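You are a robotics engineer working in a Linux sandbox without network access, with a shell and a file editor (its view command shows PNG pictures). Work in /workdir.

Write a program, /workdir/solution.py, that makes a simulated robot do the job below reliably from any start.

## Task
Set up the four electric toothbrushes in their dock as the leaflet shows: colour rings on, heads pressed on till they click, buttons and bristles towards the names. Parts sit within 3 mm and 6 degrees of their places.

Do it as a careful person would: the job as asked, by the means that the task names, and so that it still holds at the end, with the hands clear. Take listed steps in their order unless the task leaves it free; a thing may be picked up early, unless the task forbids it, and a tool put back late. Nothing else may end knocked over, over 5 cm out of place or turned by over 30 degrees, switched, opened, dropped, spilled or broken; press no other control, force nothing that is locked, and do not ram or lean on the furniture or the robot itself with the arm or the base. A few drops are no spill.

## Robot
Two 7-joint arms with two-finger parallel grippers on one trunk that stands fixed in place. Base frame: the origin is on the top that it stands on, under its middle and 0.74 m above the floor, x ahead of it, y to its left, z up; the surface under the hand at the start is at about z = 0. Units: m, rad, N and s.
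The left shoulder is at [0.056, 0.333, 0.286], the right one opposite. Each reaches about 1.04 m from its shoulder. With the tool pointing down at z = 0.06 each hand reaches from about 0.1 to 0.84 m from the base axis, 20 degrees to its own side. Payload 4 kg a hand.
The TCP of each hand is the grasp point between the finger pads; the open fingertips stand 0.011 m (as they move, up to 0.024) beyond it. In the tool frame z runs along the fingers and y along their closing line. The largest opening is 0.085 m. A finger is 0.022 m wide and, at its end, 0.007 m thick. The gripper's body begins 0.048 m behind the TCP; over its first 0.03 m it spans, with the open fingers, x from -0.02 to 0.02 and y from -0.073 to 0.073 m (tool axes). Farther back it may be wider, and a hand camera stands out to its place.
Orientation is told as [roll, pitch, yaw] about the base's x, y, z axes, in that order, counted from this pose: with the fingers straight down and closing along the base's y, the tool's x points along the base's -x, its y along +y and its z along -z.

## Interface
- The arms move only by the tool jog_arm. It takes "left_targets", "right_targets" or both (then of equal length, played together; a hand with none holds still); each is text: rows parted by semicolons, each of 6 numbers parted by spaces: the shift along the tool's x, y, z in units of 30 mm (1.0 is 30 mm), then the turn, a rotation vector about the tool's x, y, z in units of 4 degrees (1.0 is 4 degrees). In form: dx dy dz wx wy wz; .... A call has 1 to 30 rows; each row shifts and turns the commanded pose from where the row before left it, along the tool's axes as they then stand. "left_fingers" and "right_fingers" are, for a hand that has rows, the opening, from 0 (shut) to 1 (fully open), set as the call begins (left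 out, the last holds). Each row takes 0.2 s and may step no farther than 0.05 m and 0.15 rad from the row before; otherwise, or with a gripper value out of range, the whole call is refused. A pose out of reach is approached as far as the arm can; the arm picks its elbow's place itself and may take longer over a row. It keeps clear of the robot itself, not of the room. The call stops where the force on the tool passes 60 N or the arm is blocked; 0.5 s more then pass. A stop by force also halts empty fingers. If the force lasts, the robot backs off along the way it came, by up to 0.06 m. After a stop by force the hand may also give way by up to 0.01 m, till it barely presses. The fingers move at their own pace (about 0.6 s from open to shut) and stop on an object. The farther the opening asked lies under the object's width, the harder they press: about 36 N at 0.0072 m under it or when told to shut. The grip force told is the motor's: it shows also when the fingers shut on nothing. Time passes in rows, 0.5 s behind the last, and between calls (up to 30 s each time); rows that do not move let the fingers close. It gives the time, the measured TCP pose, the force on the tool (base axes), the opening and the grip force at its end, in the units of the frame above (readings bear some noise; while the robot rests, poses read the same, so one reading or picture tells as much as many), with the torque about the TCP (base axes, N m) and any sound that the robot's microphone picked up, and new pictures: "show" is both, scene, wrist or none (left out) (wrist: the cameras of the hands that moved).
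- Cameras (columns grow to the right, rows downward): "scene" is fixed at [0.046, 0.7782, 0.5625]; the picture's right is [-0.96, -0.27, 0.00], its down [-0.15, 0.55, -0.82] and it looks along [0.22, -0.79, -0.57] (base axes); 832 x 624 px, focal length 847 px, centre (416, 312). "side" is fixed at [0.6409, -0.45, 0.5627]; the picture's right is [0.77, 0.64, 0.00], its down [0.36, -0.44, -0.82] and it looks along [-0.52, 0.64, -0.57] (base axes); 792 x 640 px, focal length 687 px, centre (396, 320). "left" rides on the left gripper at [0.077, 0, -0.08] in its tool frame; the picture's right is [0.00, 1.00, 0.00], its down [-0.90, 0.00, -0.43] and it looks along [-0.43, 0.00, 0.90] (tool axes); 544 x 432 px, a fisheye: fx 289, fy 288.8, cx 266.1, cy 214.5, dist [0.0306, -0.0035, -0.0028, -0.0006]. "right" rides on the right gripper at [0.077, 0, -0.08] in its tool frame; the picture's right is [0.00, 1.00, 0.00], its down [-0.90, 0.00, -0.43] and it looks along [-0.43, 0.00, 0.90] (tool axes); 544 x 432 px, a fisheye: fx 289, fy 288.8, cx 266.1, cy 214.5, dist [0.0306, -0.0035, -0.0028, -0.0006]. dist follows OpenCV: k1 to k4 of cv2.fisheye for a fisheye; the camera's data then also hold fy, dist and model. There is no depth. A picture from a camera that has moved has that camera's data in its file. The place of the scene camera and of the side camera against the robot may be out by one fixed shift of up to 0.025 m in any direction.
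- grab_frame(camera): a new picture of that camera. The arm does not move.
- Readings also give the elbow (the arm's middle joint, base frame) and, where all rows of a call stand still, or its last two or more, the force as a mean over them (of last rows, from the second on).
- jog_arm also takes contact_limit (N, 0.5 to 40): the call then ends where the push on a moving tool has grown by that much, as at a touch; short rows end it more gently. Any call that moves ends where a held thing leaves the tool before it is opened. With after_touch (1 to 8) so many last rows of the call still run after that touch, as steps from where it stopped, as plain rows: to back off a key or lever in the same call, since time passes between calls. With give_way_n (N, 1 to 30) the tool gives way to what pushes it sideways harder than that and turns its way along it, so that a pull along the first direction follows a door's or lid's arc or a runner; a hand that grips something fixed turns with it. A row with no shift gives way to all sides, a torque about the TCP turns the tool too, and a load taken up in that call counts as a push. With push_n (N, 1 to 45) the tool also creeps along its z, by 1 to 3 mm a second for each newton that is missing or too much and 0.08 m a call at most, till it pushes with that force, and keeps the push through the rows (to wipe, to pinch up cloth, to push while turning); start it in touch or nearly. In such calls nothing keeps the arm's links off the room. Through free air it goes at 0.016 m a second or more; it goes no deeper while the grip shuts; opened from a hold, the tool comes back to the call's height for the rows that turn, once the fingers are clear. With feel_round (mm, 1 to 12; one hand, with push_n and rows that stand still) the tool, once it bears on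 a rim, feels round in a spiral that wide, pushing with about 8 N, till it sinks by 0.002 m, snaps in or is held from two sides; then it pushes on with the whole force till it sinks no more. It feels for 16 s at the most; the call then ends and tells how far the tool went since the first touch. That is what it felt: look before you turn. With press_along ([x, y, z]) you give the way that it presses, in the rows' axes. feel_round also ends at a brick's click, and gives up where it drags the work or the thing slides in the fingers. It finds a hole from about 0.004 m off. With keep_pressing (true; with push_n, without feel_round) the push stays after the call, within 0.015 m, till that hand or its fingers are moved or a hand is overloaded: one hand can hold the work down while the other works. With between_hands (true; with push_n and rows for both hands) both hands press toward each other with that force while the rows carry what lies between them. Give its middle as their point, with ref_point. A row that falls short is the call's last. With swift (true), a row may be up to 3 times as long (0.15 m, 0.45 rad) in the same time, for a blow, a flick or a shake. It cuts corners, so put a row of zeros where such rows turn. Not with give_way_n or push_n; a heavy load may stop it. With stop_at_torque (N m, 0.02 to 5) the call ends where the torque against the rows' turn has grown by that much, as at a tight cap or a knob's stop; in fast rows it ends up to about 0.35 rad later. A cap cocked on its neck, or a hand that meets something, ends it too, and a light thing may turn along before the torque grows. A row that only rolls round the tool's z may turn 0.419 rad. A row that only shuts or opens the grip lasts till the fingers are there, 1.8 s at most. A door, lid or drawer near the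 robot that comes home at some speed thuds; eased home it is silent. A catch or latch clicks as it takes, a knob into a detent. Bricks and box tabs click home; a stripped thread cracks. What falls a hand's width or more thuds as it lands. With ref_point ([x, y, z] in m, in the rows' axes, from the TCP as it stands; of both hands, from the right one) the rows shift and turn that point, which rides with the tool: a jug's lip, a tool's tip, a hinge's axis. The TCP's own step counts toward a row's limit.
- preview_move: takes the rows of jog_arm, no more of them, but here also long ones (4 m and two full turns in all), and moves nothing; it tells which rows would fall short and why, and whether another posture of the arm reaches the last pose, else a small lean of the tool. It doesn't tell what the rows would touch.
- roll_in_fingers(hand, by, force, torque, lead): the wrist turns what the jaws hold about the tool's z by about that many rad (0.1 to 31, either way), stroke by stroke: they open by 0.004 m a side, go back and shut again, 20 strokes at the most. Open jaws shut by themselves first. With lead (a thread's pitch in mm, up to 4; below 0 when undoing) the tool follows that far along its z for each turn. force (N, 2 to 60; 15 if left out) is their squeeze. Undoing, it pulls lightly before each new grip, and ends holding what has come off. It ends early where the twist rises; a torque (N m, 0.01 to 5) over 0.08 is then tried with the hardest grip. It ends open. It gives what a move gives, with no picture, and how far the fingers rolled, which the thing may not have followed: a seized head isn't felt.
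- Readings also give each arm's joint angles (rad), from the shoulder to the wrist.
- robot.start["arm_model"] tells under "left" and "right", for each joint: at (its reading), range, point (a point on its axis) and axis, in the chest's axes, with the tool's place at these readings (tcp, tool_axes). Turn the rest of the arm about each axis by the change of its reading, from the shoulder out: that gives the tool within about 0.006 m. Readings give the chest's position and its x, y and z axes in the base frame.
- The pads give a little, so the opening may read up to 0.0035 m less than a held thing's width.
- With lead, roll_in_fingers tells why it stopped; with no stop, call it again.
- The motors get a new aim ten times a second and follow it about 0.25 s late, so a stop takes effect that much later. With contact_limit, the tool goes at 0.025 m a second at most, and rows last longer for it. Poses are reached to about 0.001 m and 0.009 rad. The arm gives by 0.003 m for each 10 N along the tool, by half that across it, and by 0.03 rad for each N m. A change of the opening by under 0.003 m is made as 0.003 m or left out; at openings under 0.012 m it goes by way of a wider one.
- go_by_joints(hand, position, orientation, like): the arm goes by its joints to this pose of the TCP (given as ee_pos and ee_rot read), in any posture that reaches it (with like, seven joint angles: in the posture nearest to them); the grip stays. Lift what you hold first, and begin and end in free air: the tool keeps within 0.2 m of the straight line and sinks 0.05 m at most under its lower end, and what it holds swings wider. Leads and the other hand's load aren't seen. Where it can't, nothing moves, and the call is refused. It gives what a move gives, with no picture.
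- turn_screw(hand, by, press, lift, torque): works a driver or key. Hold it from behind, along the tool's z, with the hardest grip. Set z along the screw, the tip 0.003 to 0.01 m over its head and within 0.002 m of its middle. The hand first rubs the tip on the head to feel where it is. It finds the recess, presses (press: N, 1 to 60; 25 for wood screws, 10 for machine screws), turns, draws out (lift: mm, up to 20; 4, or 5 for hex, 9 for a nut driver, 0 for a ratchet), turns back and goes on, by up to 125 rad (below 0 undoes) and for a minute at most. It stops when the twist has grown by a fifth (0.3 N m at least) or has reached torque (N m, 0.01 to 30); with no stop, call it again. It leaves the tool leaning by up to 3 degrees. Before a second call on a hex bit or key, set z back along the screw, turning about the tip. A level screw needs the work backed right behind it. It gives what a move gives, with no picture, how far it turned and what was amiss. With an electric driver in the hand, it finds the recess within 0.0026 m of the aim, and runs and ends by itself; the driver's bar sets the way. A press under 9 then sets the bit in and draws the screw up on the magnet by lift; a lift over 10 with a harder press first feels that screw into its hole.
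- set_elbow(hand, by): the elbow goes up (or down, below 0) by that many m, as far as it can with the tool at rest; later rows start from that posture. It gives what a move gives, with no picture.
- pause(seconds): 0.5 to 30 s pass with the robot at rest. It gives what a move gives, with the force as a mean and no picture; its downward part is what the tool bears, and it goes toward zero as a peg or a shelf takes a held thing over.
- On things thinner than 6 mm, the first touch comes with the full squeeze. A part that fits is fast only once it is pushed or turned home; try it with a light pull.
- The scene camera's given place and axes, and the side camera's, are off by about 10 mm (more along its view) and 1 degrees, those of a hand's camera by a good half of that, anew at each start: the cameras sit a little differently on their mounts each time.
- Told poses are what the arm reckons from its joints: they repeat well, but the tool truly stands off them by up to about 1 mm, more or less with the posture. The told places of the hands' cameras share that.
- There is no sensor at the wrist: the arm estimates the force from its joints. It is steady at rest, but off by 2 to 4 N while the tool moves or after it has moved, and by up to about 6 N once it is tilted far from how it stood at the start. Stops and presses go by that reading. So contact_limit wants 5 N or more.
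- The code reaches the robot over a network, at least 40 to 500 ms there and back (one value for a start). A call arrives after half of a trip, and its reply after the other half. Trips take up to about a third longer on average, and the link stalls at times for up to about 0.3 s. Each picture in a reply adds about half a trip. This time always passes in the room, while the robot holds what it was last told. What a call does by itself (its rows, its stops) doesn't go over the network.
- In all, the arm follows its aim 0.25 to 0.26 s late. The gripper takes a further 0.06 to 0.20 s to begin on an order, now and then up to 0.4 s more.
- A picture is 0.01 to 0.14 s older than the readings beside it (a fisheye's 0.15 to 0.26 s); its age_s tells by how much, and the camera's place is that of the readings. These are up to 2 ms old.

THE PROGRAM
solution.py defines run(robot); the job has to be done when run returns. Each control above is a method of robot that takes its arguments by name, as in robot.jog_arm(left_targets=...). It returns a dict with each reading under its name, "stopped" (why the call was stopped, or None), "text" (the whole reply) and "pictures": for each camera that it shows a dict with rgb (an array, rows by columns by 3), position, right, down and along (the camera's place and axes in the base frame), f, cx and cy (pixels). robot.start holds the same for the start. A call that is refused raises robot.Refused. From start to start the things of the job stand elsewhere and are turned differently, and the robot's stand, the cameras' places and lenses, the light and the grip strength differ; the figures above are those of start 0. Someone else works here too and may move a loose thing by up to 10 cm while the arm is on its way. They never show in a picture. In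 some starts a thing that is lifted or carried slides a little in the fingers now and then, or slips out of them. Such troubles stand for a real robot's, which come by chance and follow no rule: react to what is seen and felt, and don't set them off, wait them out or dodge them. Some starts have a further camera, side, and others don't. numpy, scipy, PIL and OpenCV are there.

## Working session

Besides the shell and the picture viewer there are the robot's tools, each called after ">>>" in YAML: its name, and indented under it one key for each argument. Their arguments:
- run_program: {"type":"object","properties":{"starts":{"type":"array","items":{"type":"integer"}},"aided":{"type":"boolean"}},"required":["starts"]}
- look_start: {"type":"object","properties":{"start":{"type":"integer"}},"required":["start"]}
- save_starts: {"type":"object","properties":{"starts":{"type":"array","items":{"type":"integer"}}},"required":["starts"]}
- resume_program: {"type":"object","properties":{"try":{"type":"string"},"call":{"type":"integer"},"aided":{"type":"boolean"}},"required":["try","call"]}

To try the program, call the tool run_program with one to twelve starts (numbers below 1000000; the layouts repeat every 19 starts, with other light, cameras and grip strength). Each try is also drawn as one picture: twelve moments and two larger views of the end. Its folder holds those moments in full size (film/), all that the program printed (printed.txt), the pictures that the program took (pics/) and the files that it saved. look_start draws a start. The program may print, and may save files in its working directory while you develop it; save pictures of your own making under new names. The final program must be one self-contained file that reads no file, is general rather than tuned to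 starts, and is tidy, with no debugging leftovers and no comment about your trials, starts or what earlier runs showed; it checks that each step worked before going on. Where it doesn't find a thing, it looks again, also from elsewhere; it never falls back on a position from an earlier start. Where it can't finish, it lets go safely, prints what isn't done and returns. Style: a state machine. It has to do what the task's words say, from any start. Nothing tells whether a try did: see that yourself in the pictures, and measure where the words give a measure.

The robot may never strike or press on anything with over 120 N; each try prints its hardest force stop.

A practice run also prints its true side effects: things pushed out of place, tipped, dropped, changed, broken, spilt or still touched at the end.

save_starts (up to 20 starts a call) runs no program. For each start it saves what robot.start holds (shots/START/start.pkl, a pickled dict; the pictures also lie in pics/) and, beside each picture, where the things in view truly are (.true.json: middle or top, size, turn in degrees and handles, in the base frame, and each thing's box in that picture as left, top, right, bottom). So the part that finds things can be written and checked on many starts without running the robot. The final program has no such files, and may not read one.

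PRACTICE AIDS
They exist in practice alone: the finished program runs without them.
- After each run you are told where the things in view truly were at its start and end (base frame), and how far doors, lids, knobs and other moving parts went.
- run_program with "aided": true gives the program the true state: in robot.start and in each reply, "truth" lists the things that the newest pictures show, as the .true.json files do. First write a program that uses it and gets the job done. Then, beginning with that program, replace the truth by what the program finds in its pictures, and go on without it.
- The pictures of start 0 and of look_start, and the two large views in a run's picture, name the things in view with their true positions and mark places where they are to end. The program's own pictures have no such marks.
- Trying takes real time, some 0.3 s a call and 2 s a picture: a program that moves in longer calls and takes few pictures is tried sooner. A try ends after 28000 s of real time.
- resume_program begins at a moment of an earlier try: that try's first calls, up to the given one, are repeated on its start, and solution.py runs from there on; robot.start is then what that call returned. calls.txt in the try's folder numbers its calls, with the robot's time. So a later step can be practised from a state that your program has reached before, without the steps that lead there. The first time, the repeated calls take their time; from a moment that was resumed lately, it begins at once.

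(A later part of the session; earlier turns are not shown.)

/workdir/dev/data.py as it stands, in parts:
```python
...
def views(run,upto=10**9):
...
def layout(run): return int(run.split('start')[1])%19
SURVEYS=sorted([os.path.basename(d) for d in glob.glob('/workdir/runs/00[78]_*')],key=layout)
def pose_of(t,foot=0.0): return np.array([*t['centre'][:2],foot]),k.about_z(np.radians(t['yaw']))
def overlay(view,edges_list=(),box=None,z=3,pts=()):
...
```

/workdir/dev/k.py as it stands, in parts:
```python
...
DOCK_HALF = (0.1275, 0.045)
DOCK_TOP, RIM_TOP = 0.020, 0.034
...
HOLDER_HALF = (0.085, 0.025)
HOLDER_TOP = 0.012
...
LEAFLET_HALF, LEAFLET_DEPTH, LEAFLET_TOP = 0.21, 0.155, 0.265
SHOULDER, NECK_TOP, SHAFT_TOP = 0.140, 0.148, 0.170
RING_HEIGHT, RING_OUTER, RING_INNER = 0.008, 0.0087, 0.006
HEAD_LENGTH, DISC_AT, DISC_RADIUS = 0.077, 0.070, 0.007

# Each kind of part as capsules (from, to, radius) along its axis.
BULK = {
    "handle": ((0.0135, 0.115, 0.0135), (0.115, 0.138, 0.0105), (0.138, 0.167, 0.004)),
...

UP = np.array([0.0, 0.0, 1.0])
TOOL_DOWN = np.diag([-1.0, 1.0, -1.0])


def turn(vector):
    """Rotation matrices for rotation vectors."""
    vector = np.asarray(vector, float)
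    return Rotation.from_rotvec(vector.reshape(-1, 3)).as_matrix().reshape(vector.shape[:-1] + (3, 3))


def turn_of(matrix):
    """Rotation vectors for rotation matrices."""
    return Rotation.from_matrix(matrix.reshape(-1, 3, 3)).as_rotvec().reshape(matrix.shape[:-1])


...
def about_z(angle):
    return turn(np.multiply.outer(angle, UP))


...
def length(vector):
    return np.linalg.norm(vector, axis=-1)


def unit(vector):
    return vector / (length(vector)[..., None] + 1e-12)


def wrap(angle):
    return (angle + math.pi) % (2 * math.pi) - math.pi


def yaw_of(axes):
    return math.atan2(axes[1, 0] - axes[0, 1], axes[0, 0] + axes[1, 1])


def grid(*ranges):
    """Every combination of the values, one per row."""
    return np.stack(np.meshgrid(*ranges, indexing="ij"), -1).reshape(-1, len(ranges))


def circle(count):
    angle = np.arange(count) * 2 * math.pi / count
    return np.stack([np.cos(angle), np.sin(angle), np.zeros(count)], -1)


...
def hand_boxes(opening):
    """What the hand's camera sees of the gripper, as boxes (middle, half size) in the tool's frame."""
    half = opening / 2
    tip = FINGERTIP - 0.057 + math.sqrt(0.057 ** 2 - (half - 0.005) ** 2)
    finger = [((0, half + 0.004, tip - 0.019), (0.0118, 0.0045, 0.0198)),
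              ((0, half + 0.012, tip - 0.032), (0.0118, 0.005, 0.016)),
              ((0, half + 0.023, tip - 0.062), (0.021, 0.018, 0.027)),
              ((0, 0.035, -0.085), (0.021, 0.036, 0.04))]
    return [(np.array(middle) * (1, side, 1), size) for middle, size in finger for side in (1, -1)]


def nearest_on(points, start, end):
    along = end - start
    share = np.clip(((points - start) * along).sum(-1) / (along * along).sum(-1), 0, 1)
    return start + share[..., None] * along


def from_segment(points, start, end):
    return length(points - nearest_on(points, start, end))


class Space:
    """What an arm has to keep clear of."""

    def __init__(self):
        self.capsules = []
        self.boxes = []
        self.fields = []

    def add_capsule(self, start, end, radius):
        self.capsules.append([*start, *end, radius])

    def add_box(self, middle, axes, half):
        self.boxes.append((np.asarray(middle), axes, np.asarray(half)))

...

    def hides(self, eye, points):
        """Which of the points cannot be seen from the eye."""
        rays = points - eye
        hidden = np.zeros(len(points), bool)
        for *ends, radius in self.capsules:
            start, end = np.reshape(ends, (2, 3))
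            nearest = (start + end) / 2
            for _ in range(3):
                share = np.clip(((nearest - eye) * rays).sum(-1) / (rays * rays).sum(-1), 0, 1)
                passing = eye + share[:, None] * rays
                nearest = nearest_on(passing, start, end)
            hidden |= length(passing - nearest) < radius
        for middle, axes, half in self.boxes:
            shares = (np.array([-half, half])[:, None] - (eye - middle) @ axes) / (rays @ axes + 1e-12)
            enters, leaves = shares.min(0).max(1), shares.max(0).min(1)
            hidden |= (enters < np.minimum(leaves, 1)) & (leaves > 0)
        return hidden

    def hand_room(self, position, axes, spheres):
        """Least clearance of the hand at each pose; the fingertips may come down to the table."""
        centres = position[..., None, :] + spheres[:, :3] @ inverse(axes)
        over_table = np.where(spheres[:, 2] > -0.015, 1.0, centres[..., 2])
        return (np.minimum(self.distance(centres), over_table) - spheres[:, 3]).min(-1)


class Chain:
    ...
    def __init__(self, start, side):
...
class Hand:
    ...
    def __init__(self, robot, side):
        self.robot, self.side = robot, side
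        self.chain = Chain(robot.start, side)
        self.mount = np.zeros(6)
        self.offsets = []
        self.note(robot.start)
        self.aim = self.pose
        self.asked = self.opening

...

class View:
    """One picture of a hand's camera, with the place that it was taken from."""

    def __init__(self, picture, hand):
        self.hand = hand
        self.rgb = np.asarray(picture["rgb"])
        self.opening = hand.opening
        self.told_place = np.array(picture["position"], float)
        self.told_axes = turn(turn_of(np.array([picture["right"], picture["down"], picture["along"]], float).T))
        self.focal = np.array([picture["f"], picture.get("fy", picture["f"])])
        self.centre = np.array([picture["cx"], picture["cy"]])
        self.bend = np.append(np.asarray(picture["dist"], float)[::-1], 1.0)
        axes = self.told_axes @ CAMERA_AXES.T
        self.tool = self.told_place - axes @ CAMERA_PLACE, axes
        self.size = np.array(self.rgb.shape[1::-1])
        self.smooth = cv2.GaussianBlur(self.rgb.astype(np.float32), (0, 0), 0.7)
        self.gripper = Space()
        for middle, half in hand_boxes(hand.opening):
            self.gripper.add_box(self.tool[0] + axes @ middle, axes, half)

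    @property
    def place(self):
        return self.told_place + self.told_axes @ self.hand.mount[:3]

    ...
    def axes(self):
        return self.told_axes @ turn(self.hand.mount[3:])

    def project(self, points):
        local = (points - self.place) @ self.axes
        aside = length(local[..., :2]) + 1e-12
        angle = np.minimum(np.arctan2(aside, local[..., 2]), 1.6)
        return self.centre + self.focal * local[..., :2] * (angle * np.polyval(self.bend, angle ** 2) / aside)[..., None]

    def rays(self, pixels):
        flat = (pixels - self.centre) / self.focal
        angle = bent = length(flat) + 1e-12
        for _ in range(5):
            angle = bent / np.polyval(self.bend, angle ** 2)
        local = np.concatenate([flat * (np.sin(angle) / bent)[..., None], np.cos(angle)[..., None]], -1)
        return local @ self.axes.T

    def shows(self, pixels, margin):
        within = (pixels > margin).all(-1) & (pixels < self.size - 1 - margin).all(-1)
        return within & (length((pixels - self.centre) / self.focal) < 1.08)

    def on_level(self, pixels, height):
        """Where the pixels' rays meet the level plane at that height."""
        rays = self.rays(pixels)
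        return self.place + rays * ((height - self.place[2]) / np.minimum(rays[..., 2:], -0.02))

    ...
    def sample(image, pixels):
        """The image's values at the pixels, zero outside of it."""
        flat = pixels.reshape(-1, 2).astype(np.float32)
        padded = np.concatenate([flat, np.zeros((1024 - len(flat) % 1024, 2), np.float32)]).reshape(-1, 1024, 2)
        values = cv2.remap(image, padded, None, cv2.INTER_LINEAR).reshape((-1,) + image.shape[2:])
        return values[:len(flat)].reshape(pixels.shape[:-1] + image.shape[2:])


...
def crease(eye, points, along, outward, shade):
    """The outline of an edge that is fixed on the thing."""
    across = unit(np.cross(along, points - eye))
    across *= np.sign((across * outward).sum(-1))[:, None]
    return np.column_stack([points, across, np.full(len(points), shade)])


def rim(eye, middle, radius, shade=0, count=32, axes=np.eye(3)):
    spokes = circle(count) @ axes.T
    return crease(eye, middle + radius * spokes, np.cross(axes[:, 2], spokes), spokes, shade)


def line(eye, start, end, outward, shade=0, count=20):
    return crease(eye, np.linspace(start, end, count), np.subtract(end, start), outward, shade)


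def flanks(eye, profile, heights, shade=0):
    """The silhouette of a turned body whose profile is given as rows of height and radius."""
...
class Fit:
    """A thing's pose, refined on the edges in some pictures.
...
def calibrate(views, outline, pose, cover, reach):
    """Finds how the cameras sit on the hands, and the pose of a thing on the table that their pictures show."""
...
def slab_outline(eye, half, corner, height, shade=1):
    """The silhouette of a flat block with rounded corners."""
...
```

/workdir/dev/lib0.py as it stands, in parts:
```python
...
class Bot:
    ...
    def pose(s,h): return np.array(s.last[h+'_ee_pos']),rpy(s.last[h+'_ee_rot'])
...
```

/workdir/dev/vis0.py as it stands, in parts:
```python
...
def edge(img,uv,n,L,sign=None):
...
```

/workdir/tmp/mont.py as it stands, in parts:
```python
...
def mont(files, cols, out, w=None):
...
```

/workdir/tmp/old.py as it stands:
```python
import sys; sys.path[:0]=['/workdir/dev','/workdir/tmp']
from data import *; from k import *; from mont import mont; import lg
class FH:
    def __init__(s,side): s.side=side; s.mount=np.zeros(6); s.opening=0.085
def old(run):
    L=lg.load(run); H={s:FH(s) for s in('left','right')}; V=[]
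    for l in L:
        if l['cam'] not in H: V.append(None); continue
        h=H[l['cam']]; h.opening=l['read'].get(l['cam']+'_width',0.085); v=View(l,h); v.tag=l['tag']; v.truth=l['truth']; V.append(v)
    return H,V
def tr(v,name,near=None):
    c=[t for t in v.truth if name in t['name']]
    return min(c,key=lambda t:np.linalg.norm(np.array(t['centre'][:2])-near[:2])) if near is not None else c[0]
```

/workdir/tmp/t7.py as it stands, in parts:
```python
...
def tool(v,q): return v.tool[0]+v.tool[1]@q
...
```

View /workdir/tmp/a.png

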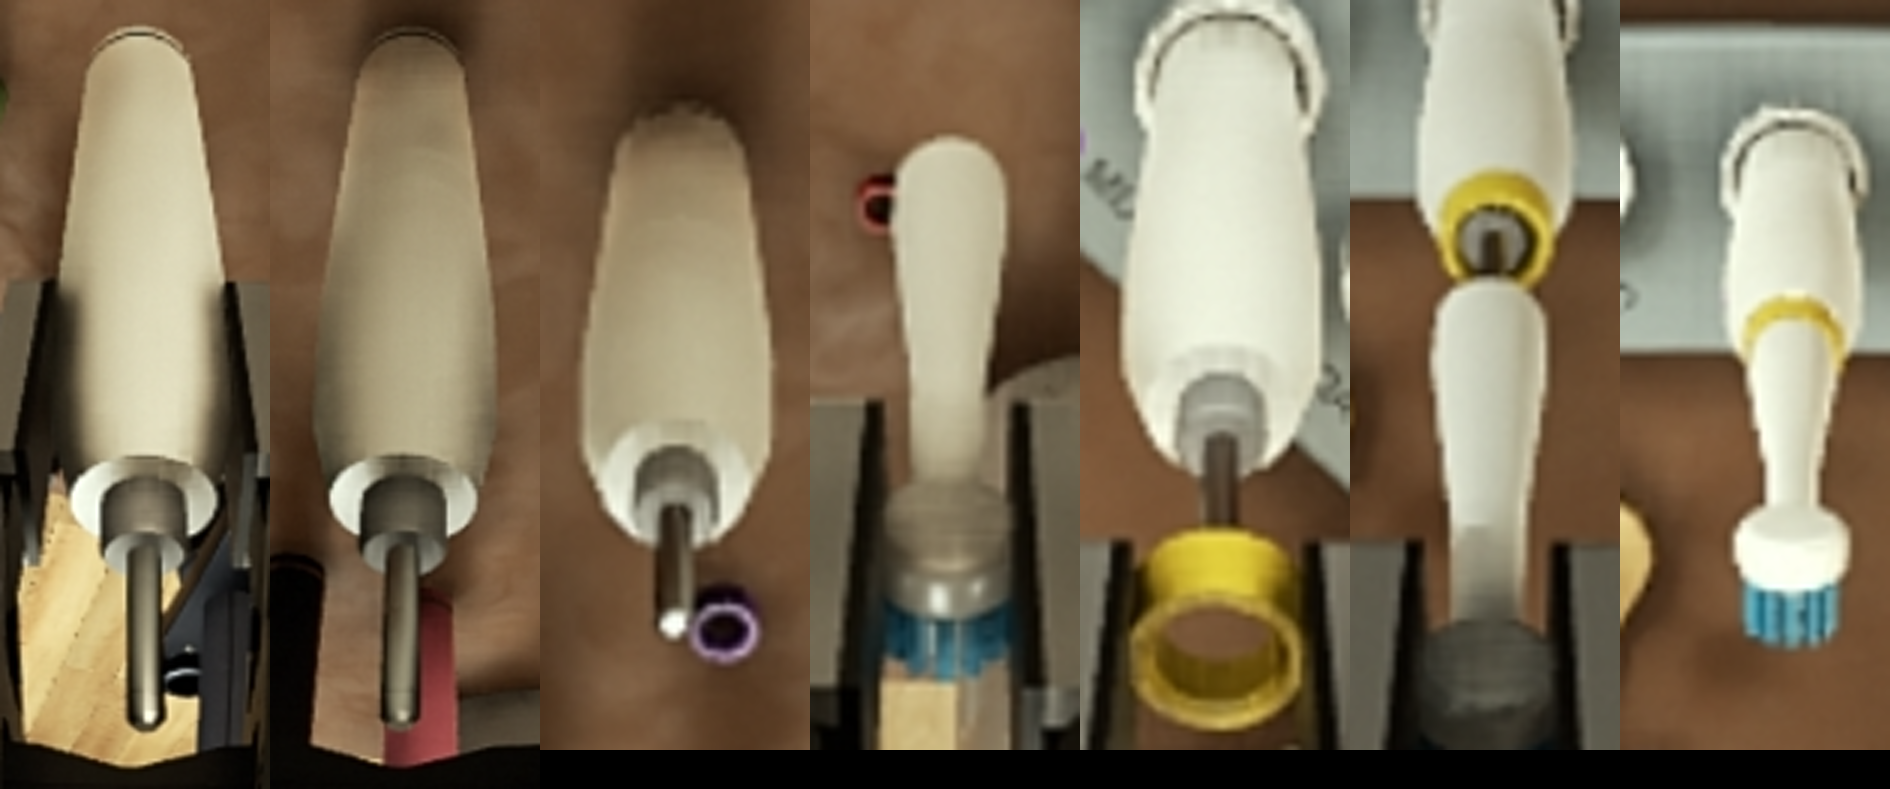

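```bash
cd /workdir; python - <<'EOF'
p='src/e_fit.py'; s=open(p).read()
s=s.replace('''def rim(eye, middle, radius, shade=0, count=32, axes=np.eye(3)):
    spokes = circle(count) @ axes.T
    return crease(eye, middle + radius * spokes, np.cross(axes[:, 2], spokes), spokes, shade)
''','''def rim(eye, middle, radius, shade=0, count=32, facing=UP):
    """The edge round a cylinder's end, as far as the cylinder itself does not hide it."""
    spokes = circle(count) @ frame_along(facing).T
    points = middle + radius * spokes
    seen = (((eye - points) * spokes).sum(-1) > 0) | ((eye - middle) @ facing > 0)
    return crease(eye, points, np.cross(facing, spokes), spokes, shade)[seen]
''')
s+='''

def handle_outline(eye):
    return np.concatenate([flanks(eye, HANDLE_PROFILE, np.arange(0.006, 0.137, 0.004)),
                           flanks(eye, ((0, 0.002), (1, 0.002)), np.linspace(0.155, 0.167, 6)),
                           rim(eye, UP * 0.001, 0.0133, facing=-UP),
                           rim(eye, UP * SHOULDER, 0.009, count=24),
                           rim(eye, UP * NECK_TOP, 0.005, count=12)])


def ring_outline(eye):
    return np.concatenate([rim(eye, UP * RING_HEIGHT, RING_OUTER), rim(eye, UP * RING_HEIGHT, RING_INNER, count=24),
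                           rim(eye, UP * 0.0, RING_OUTER, facing=-UP),
                           flanks(eye, ((0, RING_OUTER), (1, RING_OUTER)), np.linspace(0.002, 0.006, 3))])


def head_outline(eye):
    disc = UP * DISC_AT
    return np.concatenate([flanks(eye, HEAD_PROFILE, np.arange(0.002, 0.056, 0.003)),
                           rim(eye, UP * 0.0005, 0.007, facing=-UP),
                           rim(eye, disc - 0.0035 * FRONT, DISC_RADIUS, count=20, facing=-FRONT),
                           rim(eye, disc + 0.0035 * FRONT, DISC_RADIUS, count=20, facing=FRONT),
                           rim(eye, disc + 0.011 * FRONT, 0.006, count=20, facing=FRONT)])
'''
open(p,'w').write(s)
p='src/a_head.py'; s=open(p).read()
s=s.replace('''def grid(*ranges):''','''def frame_along(way):
    """Axes whose z points that way, and whose x is level."""
    level = unit(np.cross(UP, way) + [1e-7, 0, 0])
    return np.stack([level, np.cross(way, level), way], -1)


def grid(*ranges):''')
s=s.replace('''UP = np.array([0.0, 0.0, 1.0])
''','''UP = np.array([0.0, 0.0, 1.0])
FRONT = np.array([0.0, -1.0, 0.0])
''')
s=s.replace('''
# Each kind of part as capsules''','''HANDLE_PROFILE = ((0.0, 0.0135), (0.110, 0.0135), (0.126, 0.0125), (SHOULDER, 0.009))
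HEAD_PROFILE = ((0.0, 0.007), (0.020, 0.0065), (0.050, 0.0036), (0.063, 0.0036))

# Each kind of part as capsules''')
s=s.replace("0.008, 0.0087, 0.006","0.008, 0.0087, 0.0066")
open(p,'w').write(s)
EOF
cat src/*.py > dev/k.py; cat > tmp/t8.py <<'EOF'
from old import *
np.set_printoptions(precision=1,suppress=True,linewidth=200)
H,V=old('005_start9'); T=shot_truth(9); p0=pose_of(T['toothbrush dock'])
W=[V[i] for i in (0,3,4,6,10,12,16,17,20)]
p=calibrate(W,dock_body_outline,p0,None,14); p=calibrate(W,dock_outline,p,None,4)
ims=[]
for i,name,out,h,z in ((3,'white tooth',handle_outline,0.085,3),(1,'white tooth',handle_outline,0.085,3),(0,'white tooth',handle_outline,0.085,5),(4,'white tooth',handle_outline,0.085,3),(7,'yellow',ring_outline,0.004,6),(10,'yellow',ring_outline,0.004,6),(16,'fresh',head_outline,0.0385,5),(17,'fresh',head_outline,0.0385,5),(14,'fresh',head_outline,0.0385,5),(20,'fresh',head_outline,0.0385,5)):
    v=V[i]; t=tr(v,name,v.tool[0]); P,R=pose_of(t,t['centre'][2]-h)
    if name=='fresh': P=P-R@FRONT*0.002
    f=Fit(out,(P,R),[v],[0.003,0.003,0.0005,0.003,0.003,0.03],reach=4)
    print(i,(f.pose[0]-P)*1000,np.degrees(turn_of(f.pose[1]@R.T)),f'{f.support:.2f}',f.doubt*1000,(f.pose[0]-v.tool[0])@v.tool[1]*1000)
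    e=f.edges[0]; ims.append(overlay(v,[e],z=z))
    if i in(3,16):
        zz=((e.points-f.pose[0])@f.pose[1])[:,2]; o=e.offset/length(e.gain)*1000; n=33 if i==3 else 18
        print(np.c_[zz*1000,o*10][:2*n].round(0).astype(int).T)
mont(ims,10,'/workdir/tmp/a.png')
EOF
cd tmp; python t8.py
```

```text
3 [0.6 0.4 0.3] [ 0.3 -0.  -0. ] 0.71 [ 0.4  0.2  0.4  1.8  2.4 30. ] [  0.6  -0.7 127.5]
[[  6  10  14  18  22  26  30  34  38  42  46  50  54  58  62  66  70  74  78  82  86 130 134   6  10  14  18  22  26  30  34  38  42  46  50  54  58  62  66  70  74  78  82  86 134 155 157 155 157
    1   1   1   1   1   1   1   1   1   1   1   1   1   1   1 140 140]
 [  4   3   5   4   8   6   3   6   5   3   0   4   2   3   2   4   1   4   1   3   0   0  -6  -4   0  -2  -3   1  -1  -3   0  -1   0   0  -1   0  -1   1  -1   1  -1   1   2   1  -2  -4  -4   2  -4
    2  -5 -11  10   8  -6   4   3   4   4   1   5  -4  -8  -4   2   2]]
1 [0.4 0.3 0.3] [-0.  -0.1  0. ] 0.77 [ 0.5  0.2  0.3  1.5  2.6 30. ] [ -0.1  -0.7 128.2]
0 [0.8 0.5 0.1] [ 0. -0. -0.] 0.92 [ 0.4  0.2  0.5  1.6  2.4 30. ] [  0.   -0.7 210.2]
4 [ 0.6 -0.2  0.5] [-0.2  0.2 -0. ] 0.59 [ 0.4  0.2  0.4  1.7  2.5 30. ] [  1.   -0.4 127.5]
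7 [ 0.6  1.4 -0. ] [-0.  0. -0.] 0.48 [ 0.2  0.3  0.5  3.   3.  30. ] [-1.   0.4 60.5]
10 [ 2.3 -0.   0. ] [ 0.  0. -0.] 0.74 [ 0.4  0.2  0.5  3.   3.  30. ] [-1.   0.1 26.7]
16 [ 1.4 -0.2 -0.1] [0.1 0.  0.2] 0.81 [ 0.4  0.1  0.4  2.6  2.7 27. ] [-0.1 -0.1 85.3]
[[ 2  5  8 11 14 17 20 23 26 29 32 35 38 41 44 47 50 53  2  5  8 11 14 17 20 23 26 29 32 35 38 41 44 47 50 53]
 [ 4  8  8  8  7  1  0  1 -2 -2 -2 -2 -1 -5 -3 -1  1  0  0  0  0  0  0  0 -5 -3 -1  1 -2  0  2  0 -2 -1  2  1]]
17 [ 0.9  0.4 -0.1] [-0.1  0.   0.1] 0.86 [ 0.2  0.3  0.4  2.7  2.6 26.7] [ 0.  -0.2 85.4]
14 [ 0.3  0.2 -0.1] [-0.  0. -0.] 0.60 [ 0.3  0.2  0.4  2.5  2.7 20.1] [-0.8 -0.2 86. ]
20 [ 1.   0.2 -0.1] [-0. -0. -0.] 0.72 [ 0.2  0.3  0.5  2.7  2.7 24.7] [  1.8   5.5 148.1]
```

View /workdir/tmp/a.png

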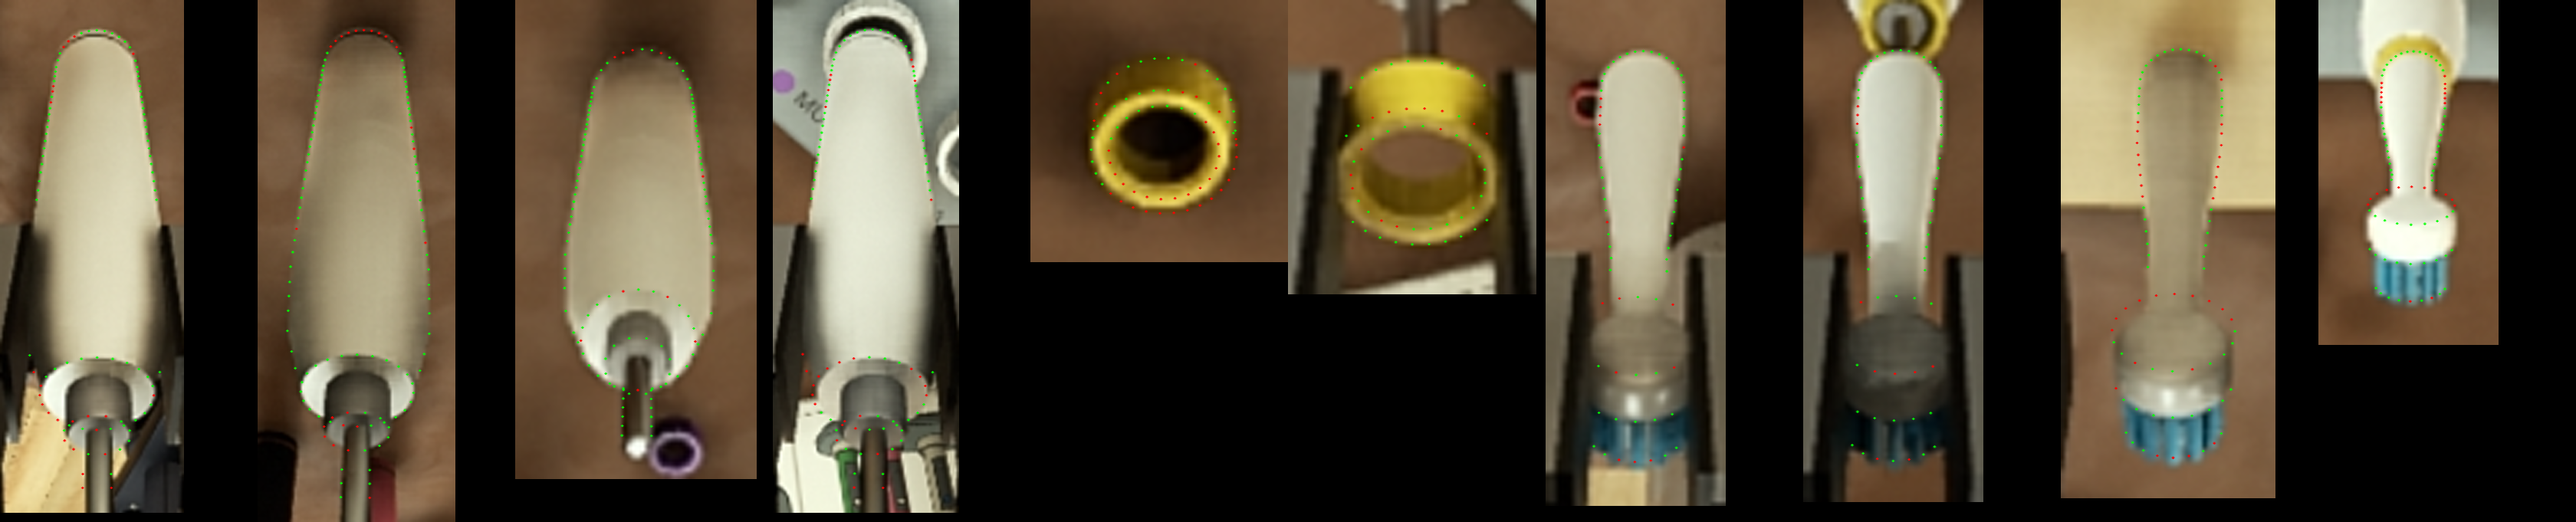

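```bash
cd /workdir; python - <<'EOF'
p='src/b_kin.py'; s=open(p).read()
a=s.index('    def hides(self'); b=s.index('    def hand_room(self')
s=s[:a]+'''    def depth(self, eye, rays):
        """How far the eye sees along each ray."""
        depth = np.full(len(rays), np.inf)
        for *ends, radius in self.capsules:
            start, end = np.reshape(ends, (2, 3))
            way = unit(end - start)
            slant = rays @ way
            share = ((eye - start) @ way - slant * (rays @ (eye - start))) / (1.000001 - slant ** 2)
            nearest = start + np.clip(share, 0, length(end - start))[:, None] * way - eye
            ahead = (nearest * rays).sum(1)
            inside = radius ** 2 + ahead ** 2 - (nearest ** 2).sum(1)
            depth = np.where((inside > 0) & (ahead > 0), np.minimum(depth, ahead - np.sqrt(np.abs(inside))), depth)
        for middle, axes, half in self.boxes:
            shares = (np.array([-half, half])[:, None] - (eye - middle) @ axes) / (rays @ axes + 1e-12)
            enters, leaves = shares.min(0).max(1), shares.max(0).min(1)
            depth = np.where((enters < leaves) & (leaves > 0), np.minimum(depth, enters), depth)
        return depth

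    def hides(self, eye, points):
        return self.depth(eye, unit(points - eye)) < length(points - eye)

'''+s[b:]
s=s.replace("((0, 0.035, -0.085), (0.021, 0.036, 0.04))]","((0, 0.035, -0.097), (0.021, 0.036, 0.04))]")
s=s.replace("((0, half + 0.023, tip - 0.062), (0.021, 0.018, 0.027)),","((0, half + 0.021, tip - 0.064), (0.019, 0.017, 0.027)),")
s=s.replace('''def nearest_on(points, start, end):
    along = end - start
    share = np.clip(((points - start) * along).sum(-1) / (along * along).sum(-1), 0, 1)
    return start + share[..., None] * along


def from_segment(points, start, end):
    return length(points - nearest_on(points, start, end))
''','''def from_segment(points, start, end):
    along = end - start
    share = np.clip(((points - start) * along).sum(-1) / (along * along).sum(-1), 0, 1)
    return length(points - start - share[..., None] * along)
''')
s=s.replace('''    def __init__(self):
        self.capsules = []
        self.boxes = []
        self.fields = []
''','''    def __init__(self, *others):
        self.capsules = [capsule for other in others for capsule in other.capsules]
        self.boxes = [box for other in others for box in other.boxes]
        self.fields = [field for other in others for field in other.fields]
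''').replace('"""What an arm has to keep clear of."""','"""Solid things: what an arm has to keep clear of, and what a camera cannot see through."""')
open(p,'w').write(s)

p='src/d_view.py'; s=open(p).read()
s=s.replace('''class View:''','''# Each colour as its hue, the leeway in hue (both in degrees), and its ranges of saturation and lightness.
COLOURS = {
    "table": (-38, 15, 0.19, 0.65, -1.4, 1.0),
    "wood": (-72, 24, 0.11, 0.45, 0.25, 9),
    "white": (0, 999, -1, 0.19, 0.10, 9),
    "black": (0, 999, -1, 0.36, -9, -0.65),
    "pink": (20, 18, 0.16, 9, -0.6, 9),
    "green": (-138, 28, 0.22, 9, -1.0, 9),
    "red": (-10, 14, 0.48, 9, -1.4, 0.7),
    "purple": (50, 20, 0.24, 9, -1.0, 0.9),
    "yellow": (-77, 17, 0.36, 9, -0.9, 1.0),
    "blue": (120, 26, 0.16, 9, -1.0, 0.75),
    "bristle": (158, 22, 0.17, 9, -0.9, 9),
}
TABLE_TINT = np.array([0.27, -0.21, 0.0])


def ramp(value, width):
    return np.clip(0.5 + value / width, 0, 1)


class View:''')
s=s.replace('''            self.gripper.add_box(self.tool[0] + axes @ middle, axes, half)
''','''            self.gripper.add_box(self.tool[0] + axes @ middle, axes, half)
        self.lattice = grid(np.arange(0.0, self.size[1], 4), np.arange(0.0, self.size[0], 4))[:, ::-1]
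        self.depth = None
        self.tones = None
''')
s+='''
    def screen(self, space):
        """Notes what stands in the camera's way, besides its own gripper."""
        depth = Space(space, self.gripper).depth(self.place, self.rays(self.lattice))
        depth = np.where(self.shows(self.lattice, -1), np.minimum(depth, 3.0), 0).astype(np.float32)
        self.depth = depth.reshape(math.ceil(self.size[1] / 4), -1)

    def _tones(self):
        """Hue, saturation and lightness, with the table as the reference for the light's tint and strength."""
        logs = np.log(self.smooth + 8)
        tint = np.dstack([logs[..., 0] - logs[..., 1], logs[..., 2] - logs[..., 1], logs.mean(-1)])
        spots = self.on_level(self.lattice, 0.0)
        values = tint[::4, ::4].reshape(-1, 3)[self.sees(spots) & (length(spots - [0.28, -0.05, 0]) < 0.45)]
        brown = values[(values[:, 0] > 0.17) & (values[:, 1] < -0.1) & (np.abs(values[:, :2].sum(1)) < 0.22)]
        if len(brown) > 300:
            self.hand.table_tint = np.median(brown, 0)
        tint = tint - (self.hand.table_tint - TABLE_TINT).astype(np.float32)
        return tint

    def sees(self, points):
        return self.sample(self.depth, self.project(points) / 4) > length(points - self.place)

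    def tints(self, points):
        if self.tones is None:
            self.tones = self._tones()
        return self.sample(self.tones, self.project(points))

    def likeness(self, points, colour):
        """How well the picture has that colour at the points, from 0 to 1."""
        hue, leeway, palest, fullest, darkest, lightest = COLOURS[colour]
        red, blue, light = np.moveaxis(self.tints(points), -1, 0)
        saturation = np.hypot(red, blue)
        off = np.abs(np.degrees(wrap(np.arctan2(blue, red) - math.radians(hue))))
        return (ramp(leeway - off, 8) * ramp(saturation - palest, 0.08) * ramp(fullest - saturation, 0.08)
                * ramp(light - darkest, 0.3) * ramp(lightest - light, 0.3))
'''
open(p,'w').write(s)
p='src/c_hand.py'; s=open(p).read()
s=s.replace("        self.offsets = []\n","        self.table_tint = np.array([0.31, -0.29, 4.6])\n        self.offsets = []\n")
open(p,'w').write(s)
p='src/e_fit.py'; s=open(p).read()
s=s.replace("rim(eye, UP * NECK_TOP, 0.005, count=12)","rim(eye, UP * NECK_TOP, 0.0046, count=12)").replace("disc - 0.0035 * FRONT, DISC_RADIUS","disc - 0.003 * FRONT, 0.0062")
s+='''

def holder_outline(eye):
    return slab_outline(eye, HOLDER_HALF, 0.018, HOLDER_TOP)


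def leaflet_outline(eye):
    """The leaflet's frame lies in the middle of its lower edge."""
    slope = np.array([0, LEAFLET_DEPTH, LEAFLET_TOP])
    corner = np.array([LEAFLET_HALF, 0, 0.002])
    sides = [line(eye, corner * (side, 1, 1), corner * (side, 1, 1) + 0.5 * slope, (side, 0, 0), 1) for side in (1, -1)]
    return np.concatenate(sides + [line(eye, corner * (-1, 1, 1), corner, FRONT, 1, count=40)])
'''
open(p,'w').write(s)
p='src/a_head.py'; s=open(p).read()
s=s.replace("0.008, 0.0087, 0.0066","0.008, 0.0084, 0.0063"); open(p,'w').write(s)
EOF
cat > src/f_find.py <<'EOF'


# ---------------------------------------------------------------- finding things

CELL = 0.005
CELLS = grid(np.arange(-60, 200) * CELL, np.arange(-200, 200) * CELL, [0.0]).reshape(260, 400, 3)
FLAT = (0.01, 0.01, 0.0003, 0.002, 0.002, 0.1)


def cell_of(points):
    """The row and column of the cell under each point."""
    index = np.rint((points[..., :2] - CELLS[0, 0, :2]) / CELL).astype(int)
    return tuple(np.moveaxis(np.clip(index, 0, np.array(CELLS.shape[:2]) - 1), -1, 0))


def top_view(views, colour, height):
    """For each cell, the share of the pictures that show that colour there, and how many show it at all."""
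    points = CELLS + height * UP
    total, count = np.zeros((2,) + CELLS.shape[:2], np.float32)
    for view in views:
        seen = view.sees(points)
        total[seen] += view.likeness(points[seen], colour)
        count += seen
    return (total + 0.02) / (count + 0.1), count


def match(zones, span):
    """The pose on the table at which each zone (image, x from, x to, y from, y to) lies best on its image."""
    half = int(max(max(map(abs, bounds)) for _, *bounds in zones) * 1.2 / CELL) + 2
    offsets = grid(*[np.arange(-half, half + 1) * CELL] * 2, [0.0]).reshape(2 * half + 1, -1, 3)
    best = (0.0, None)
    for yaw in np.arange(0, span, math.radians(5)):
        x, y, _ = np.moveaxis(offsets @ about_z(yaw), -1, 0)
        score = 1.0
        for image, left, right, near, far in zones:
            kernel = ((x >= left) & (x <= right) & (y >= near) & (y <= far)).astype(np.float32)
            score = score * cv2.filter2D(image, -1, kernel / kernel.sum(), borderType=cv2.BORDER_CONSTANT)
        if score.max() > best[0]:
            best = float(score.max()), (CELLS.reshape(-1, 3)[score.argmax()], about_z(yaw))
    return best


def find_slab(views, colour, half, height):
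    """A flat block of that colour with table round it; its pose is known but for a half turn."""
    inside, table = top_view(views, colour, height)[0], top_view(views, "table", height)[0]
    around = 0.25 + 0.75 * table
    x, y = half
    score, pose = match([(inside, 0.012 - x, 0, 0.007 - y, y - 0.007), (inside, 0, x - 0.012, 0.007 - y, y - 0.007),
                         (around, -x, x, y + 0.006, y + 0.02), (around, -x, x, -y - 0.02, -y - 0.006),
                         (around, x + 0.005, x + 0.02, -y, y), (around, -x - 0.02, -x - 0.005, -y, y)], math.pi)
    return pose if score > 0.04 else None


def find_dock(views, cover, calibrating=False):
    pose = find_slab(views, "white", DOCK_HALF, DOCK_TOP)
    if pose is None:
        return None
    if calibrating:
        pose = calibrate(views, dock_body_outline, pose, cover, 14)
    else:
        pose = Fit(dock_body_outline, pose, views, FLAT, 10, cover).pose
    fit = max((Fit(dock_outline, (pose[0], pose[1] @ about_z(half_turn)), views, FLAT, 3, cover)
               for half_turn in (0, math.pi)), key=lambda fit: fit.support)
    if fit.support < 0.4 or fit.count < 60:
        return None
    return calibrate(views, dock_outline, fit.pose, cover, 3) if calibrating else fit.pose


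def find_holder(views, cover):
    pose = find_slab(views, "wood", HOLDER_HALF, HOLDER_TOP)
    fit = pose and Fit(holder_outline, pose, views, FLAT, 6, cover)
    return fit.pose if fit and fit.support > 0.35 else None


def find_leaflet(views, cover):
    paper, table = top_view(views, "white", 0.0)[0], 0.1 + 0.9 * top_view(views, "table", 0.0)[0]
    x = LEAFLET_HALF
    score, pose = match([(paper, 0.01 - x, -x / 2, 0.006, 0.06), (paper, x / 2, x - 0.01, 0.006, 0.06),
                         (table, -x, 0, -0.02, -0.005), (table, 0, x, -0.02, -0.005),
                         (table, x + 0.01, x + 0.04, -0.02, 0.02), (table, -x - 0.04, -x - 0.01, -0.02, 0.02)],
                        2 * math.pi)
    fit = pose and Fit(leaflet_outline, pose, views, FLAT, 12, cover)
    return fit.pose if fit and score > 0.04 and fit.support > 0.3 else None
EOF
cat src/*.py > dev/k.py
cat >> dev/data.py <<'EOF'
def robot_space(v):
    sp=k.Space()
    for l in v.robot: sp.add_capsule(*l)
    sp.add_capsule([0,0,0.09],[-0.17,0,0.8],0.018); sp.add_capsule([0,0,0.01],[0,0,0.02],0.045); sp.add_box([-0.0175,0,0.075],np.eye(3),[0.0925,0.03,0.025])
    return sp
def err(p,p0,sym=360):
    if p is None: return 'NONE'
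    a=(np.degrees(k.yaw_of(p[1])-k.yaw_of(p0[1]))+sym/2)%sym-sym/2
    return f'({(p[0][0]-p0[0][0])*1000:.1f},{(p[0][1]-p0[0][1])*1000:.1f},{a:.1f})'
EOF
cat > tmp/t9.py <<'EOF'
from old import *
import time,k
om=k.match
def m(z,s):
    r=om(z,s); sc.append(round(r[0],2)); return r
k.match=m
for run in SURVEYS:
    H,V=views(run); T=shot_truth(layout(run)); t=time.time(); sc=[]
    for v in V: v.screen(robot_space(v))
    d=find_dock(V,None,True); l=find_leaflet(V,None); h=find_holder(V,None)
    L=pose_of(T['leaflet']); L=(L[0]+L[1]@FRONT*0.0965,L[1]); hp=pose_of(T['heads'][0]); hp=(np.mean([pose_of(x)[0] for x in T['heads']],0)-hp[1]@FRONT*0.002,hp[1])
    print(layout(run),err(d,pose_of(T['toothbrush dock'])),err(l,L),err(h,hp,180),sc,f'{time.time()-t:.1f}s',np.std([np.median(v.tones[::8,::8,:2][v.likeness(v.on_level(v.lattice,0),'table').reshape(108,136)[::2,::2]>0.5],0) for v in V],0).round(3))
EOF
cd tmp; python t9.py
```

```text
0 (-1.0,-0.6,0.5) (-2.0,-0.8,0.6) (-0.7,0.2,-0.2) [0.62, 0.88, 0.47] 6.5s [0.005 0.006]
1 (-0.4,1.0,-0.7) (-0.9,0.8,-0.6) (-0.9,1.1,0.1) [0.52, 0.79, 0.39] 6.5s [0.003 0.003]
2 (2.2,-0.6,0.1) (1.3,0.3,0.1) (3.6,-2.5,-0.3) [0.34, 0.32, 0.16] 6.5s [0.006 0.008]
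3 (-0.4,-0.6,-0.2) (1.0,-0.3,-0.2) (0.1,-1.1,-0.1) [0.71, 0.67, 0.26] 5.8s [0.003 0.002]
4 (0.2,0.4,-0.2) (0.4,0.1,0.3) (1.3,-1.0,0.5) [0.61, 0.78, 0.26] 6.2s [0.003 0.003]
5 (0.6,0.5,0.2) (0.2,-1.4,0.3) (-0.4,0.3,0.3) [0.47, 0.62, 0.45] 6.5s [0.003 0.004]
6 (0.5,0.0,0.3) (-0.9,0.0,0.0) (2.7,-2.4,-0.2) [0.58, 0.8, 0.4] 6.0s [0.006 0.006]
7 (-0.7,-0.8,-0.6) (-0.7,-2.2,0.1) (-0.9,-1.6,-0.3) [0.75, 0.7, 0.3] 6.5s [0.004 0.003]
8 (-0.2,-0.4,-0.2) (0.5,-1.7,0.1) (1.2,-2.1,0.3) [0.61, 0.69, 0.23] 6.4s [0.003 0.003]
9 (-0.1,-0.5,0.1) (0.1,0.4,-0.2) (0.6,-1.4,-0.2) [0.69, 0.71, 0.31] 6.4s [0.002 0.002]
10 (0.7,1.4,-0.2) (1.4,-0.8,0.5) (1.7,0.9,0.3) [0.43, 0.73, 0.41] 6.1s [0.004 0.004]
11 (-1.3,-0.6,-0.3) (-1.9,-1.7,0.5) (-0.6,-1.2,0.4) [0.62, 0.75, 0.42] 6.0s [0.003 0.002]
12 (0.8,-0.4,0.1) (0.1,0.2,-0.2) (2.1,-1.9,-0.9) [0.59, 0.73, 0.35] 6.4s [0.003 0.003]
13 (-0.8,0.2,0.1) (-0.8,0.8,-0.2) (-0.5,0.3,-0.1) [0.77, 0.58, 0.15] 6.3s [0.004 0.004]
14 (0.1,-1.2,-0.4) (-0.6,-0.9,-0.6) (2.1,-4.3,-0.1) [0.56, 0.82, 0.17] 5.9s [0.002 0.002]
```

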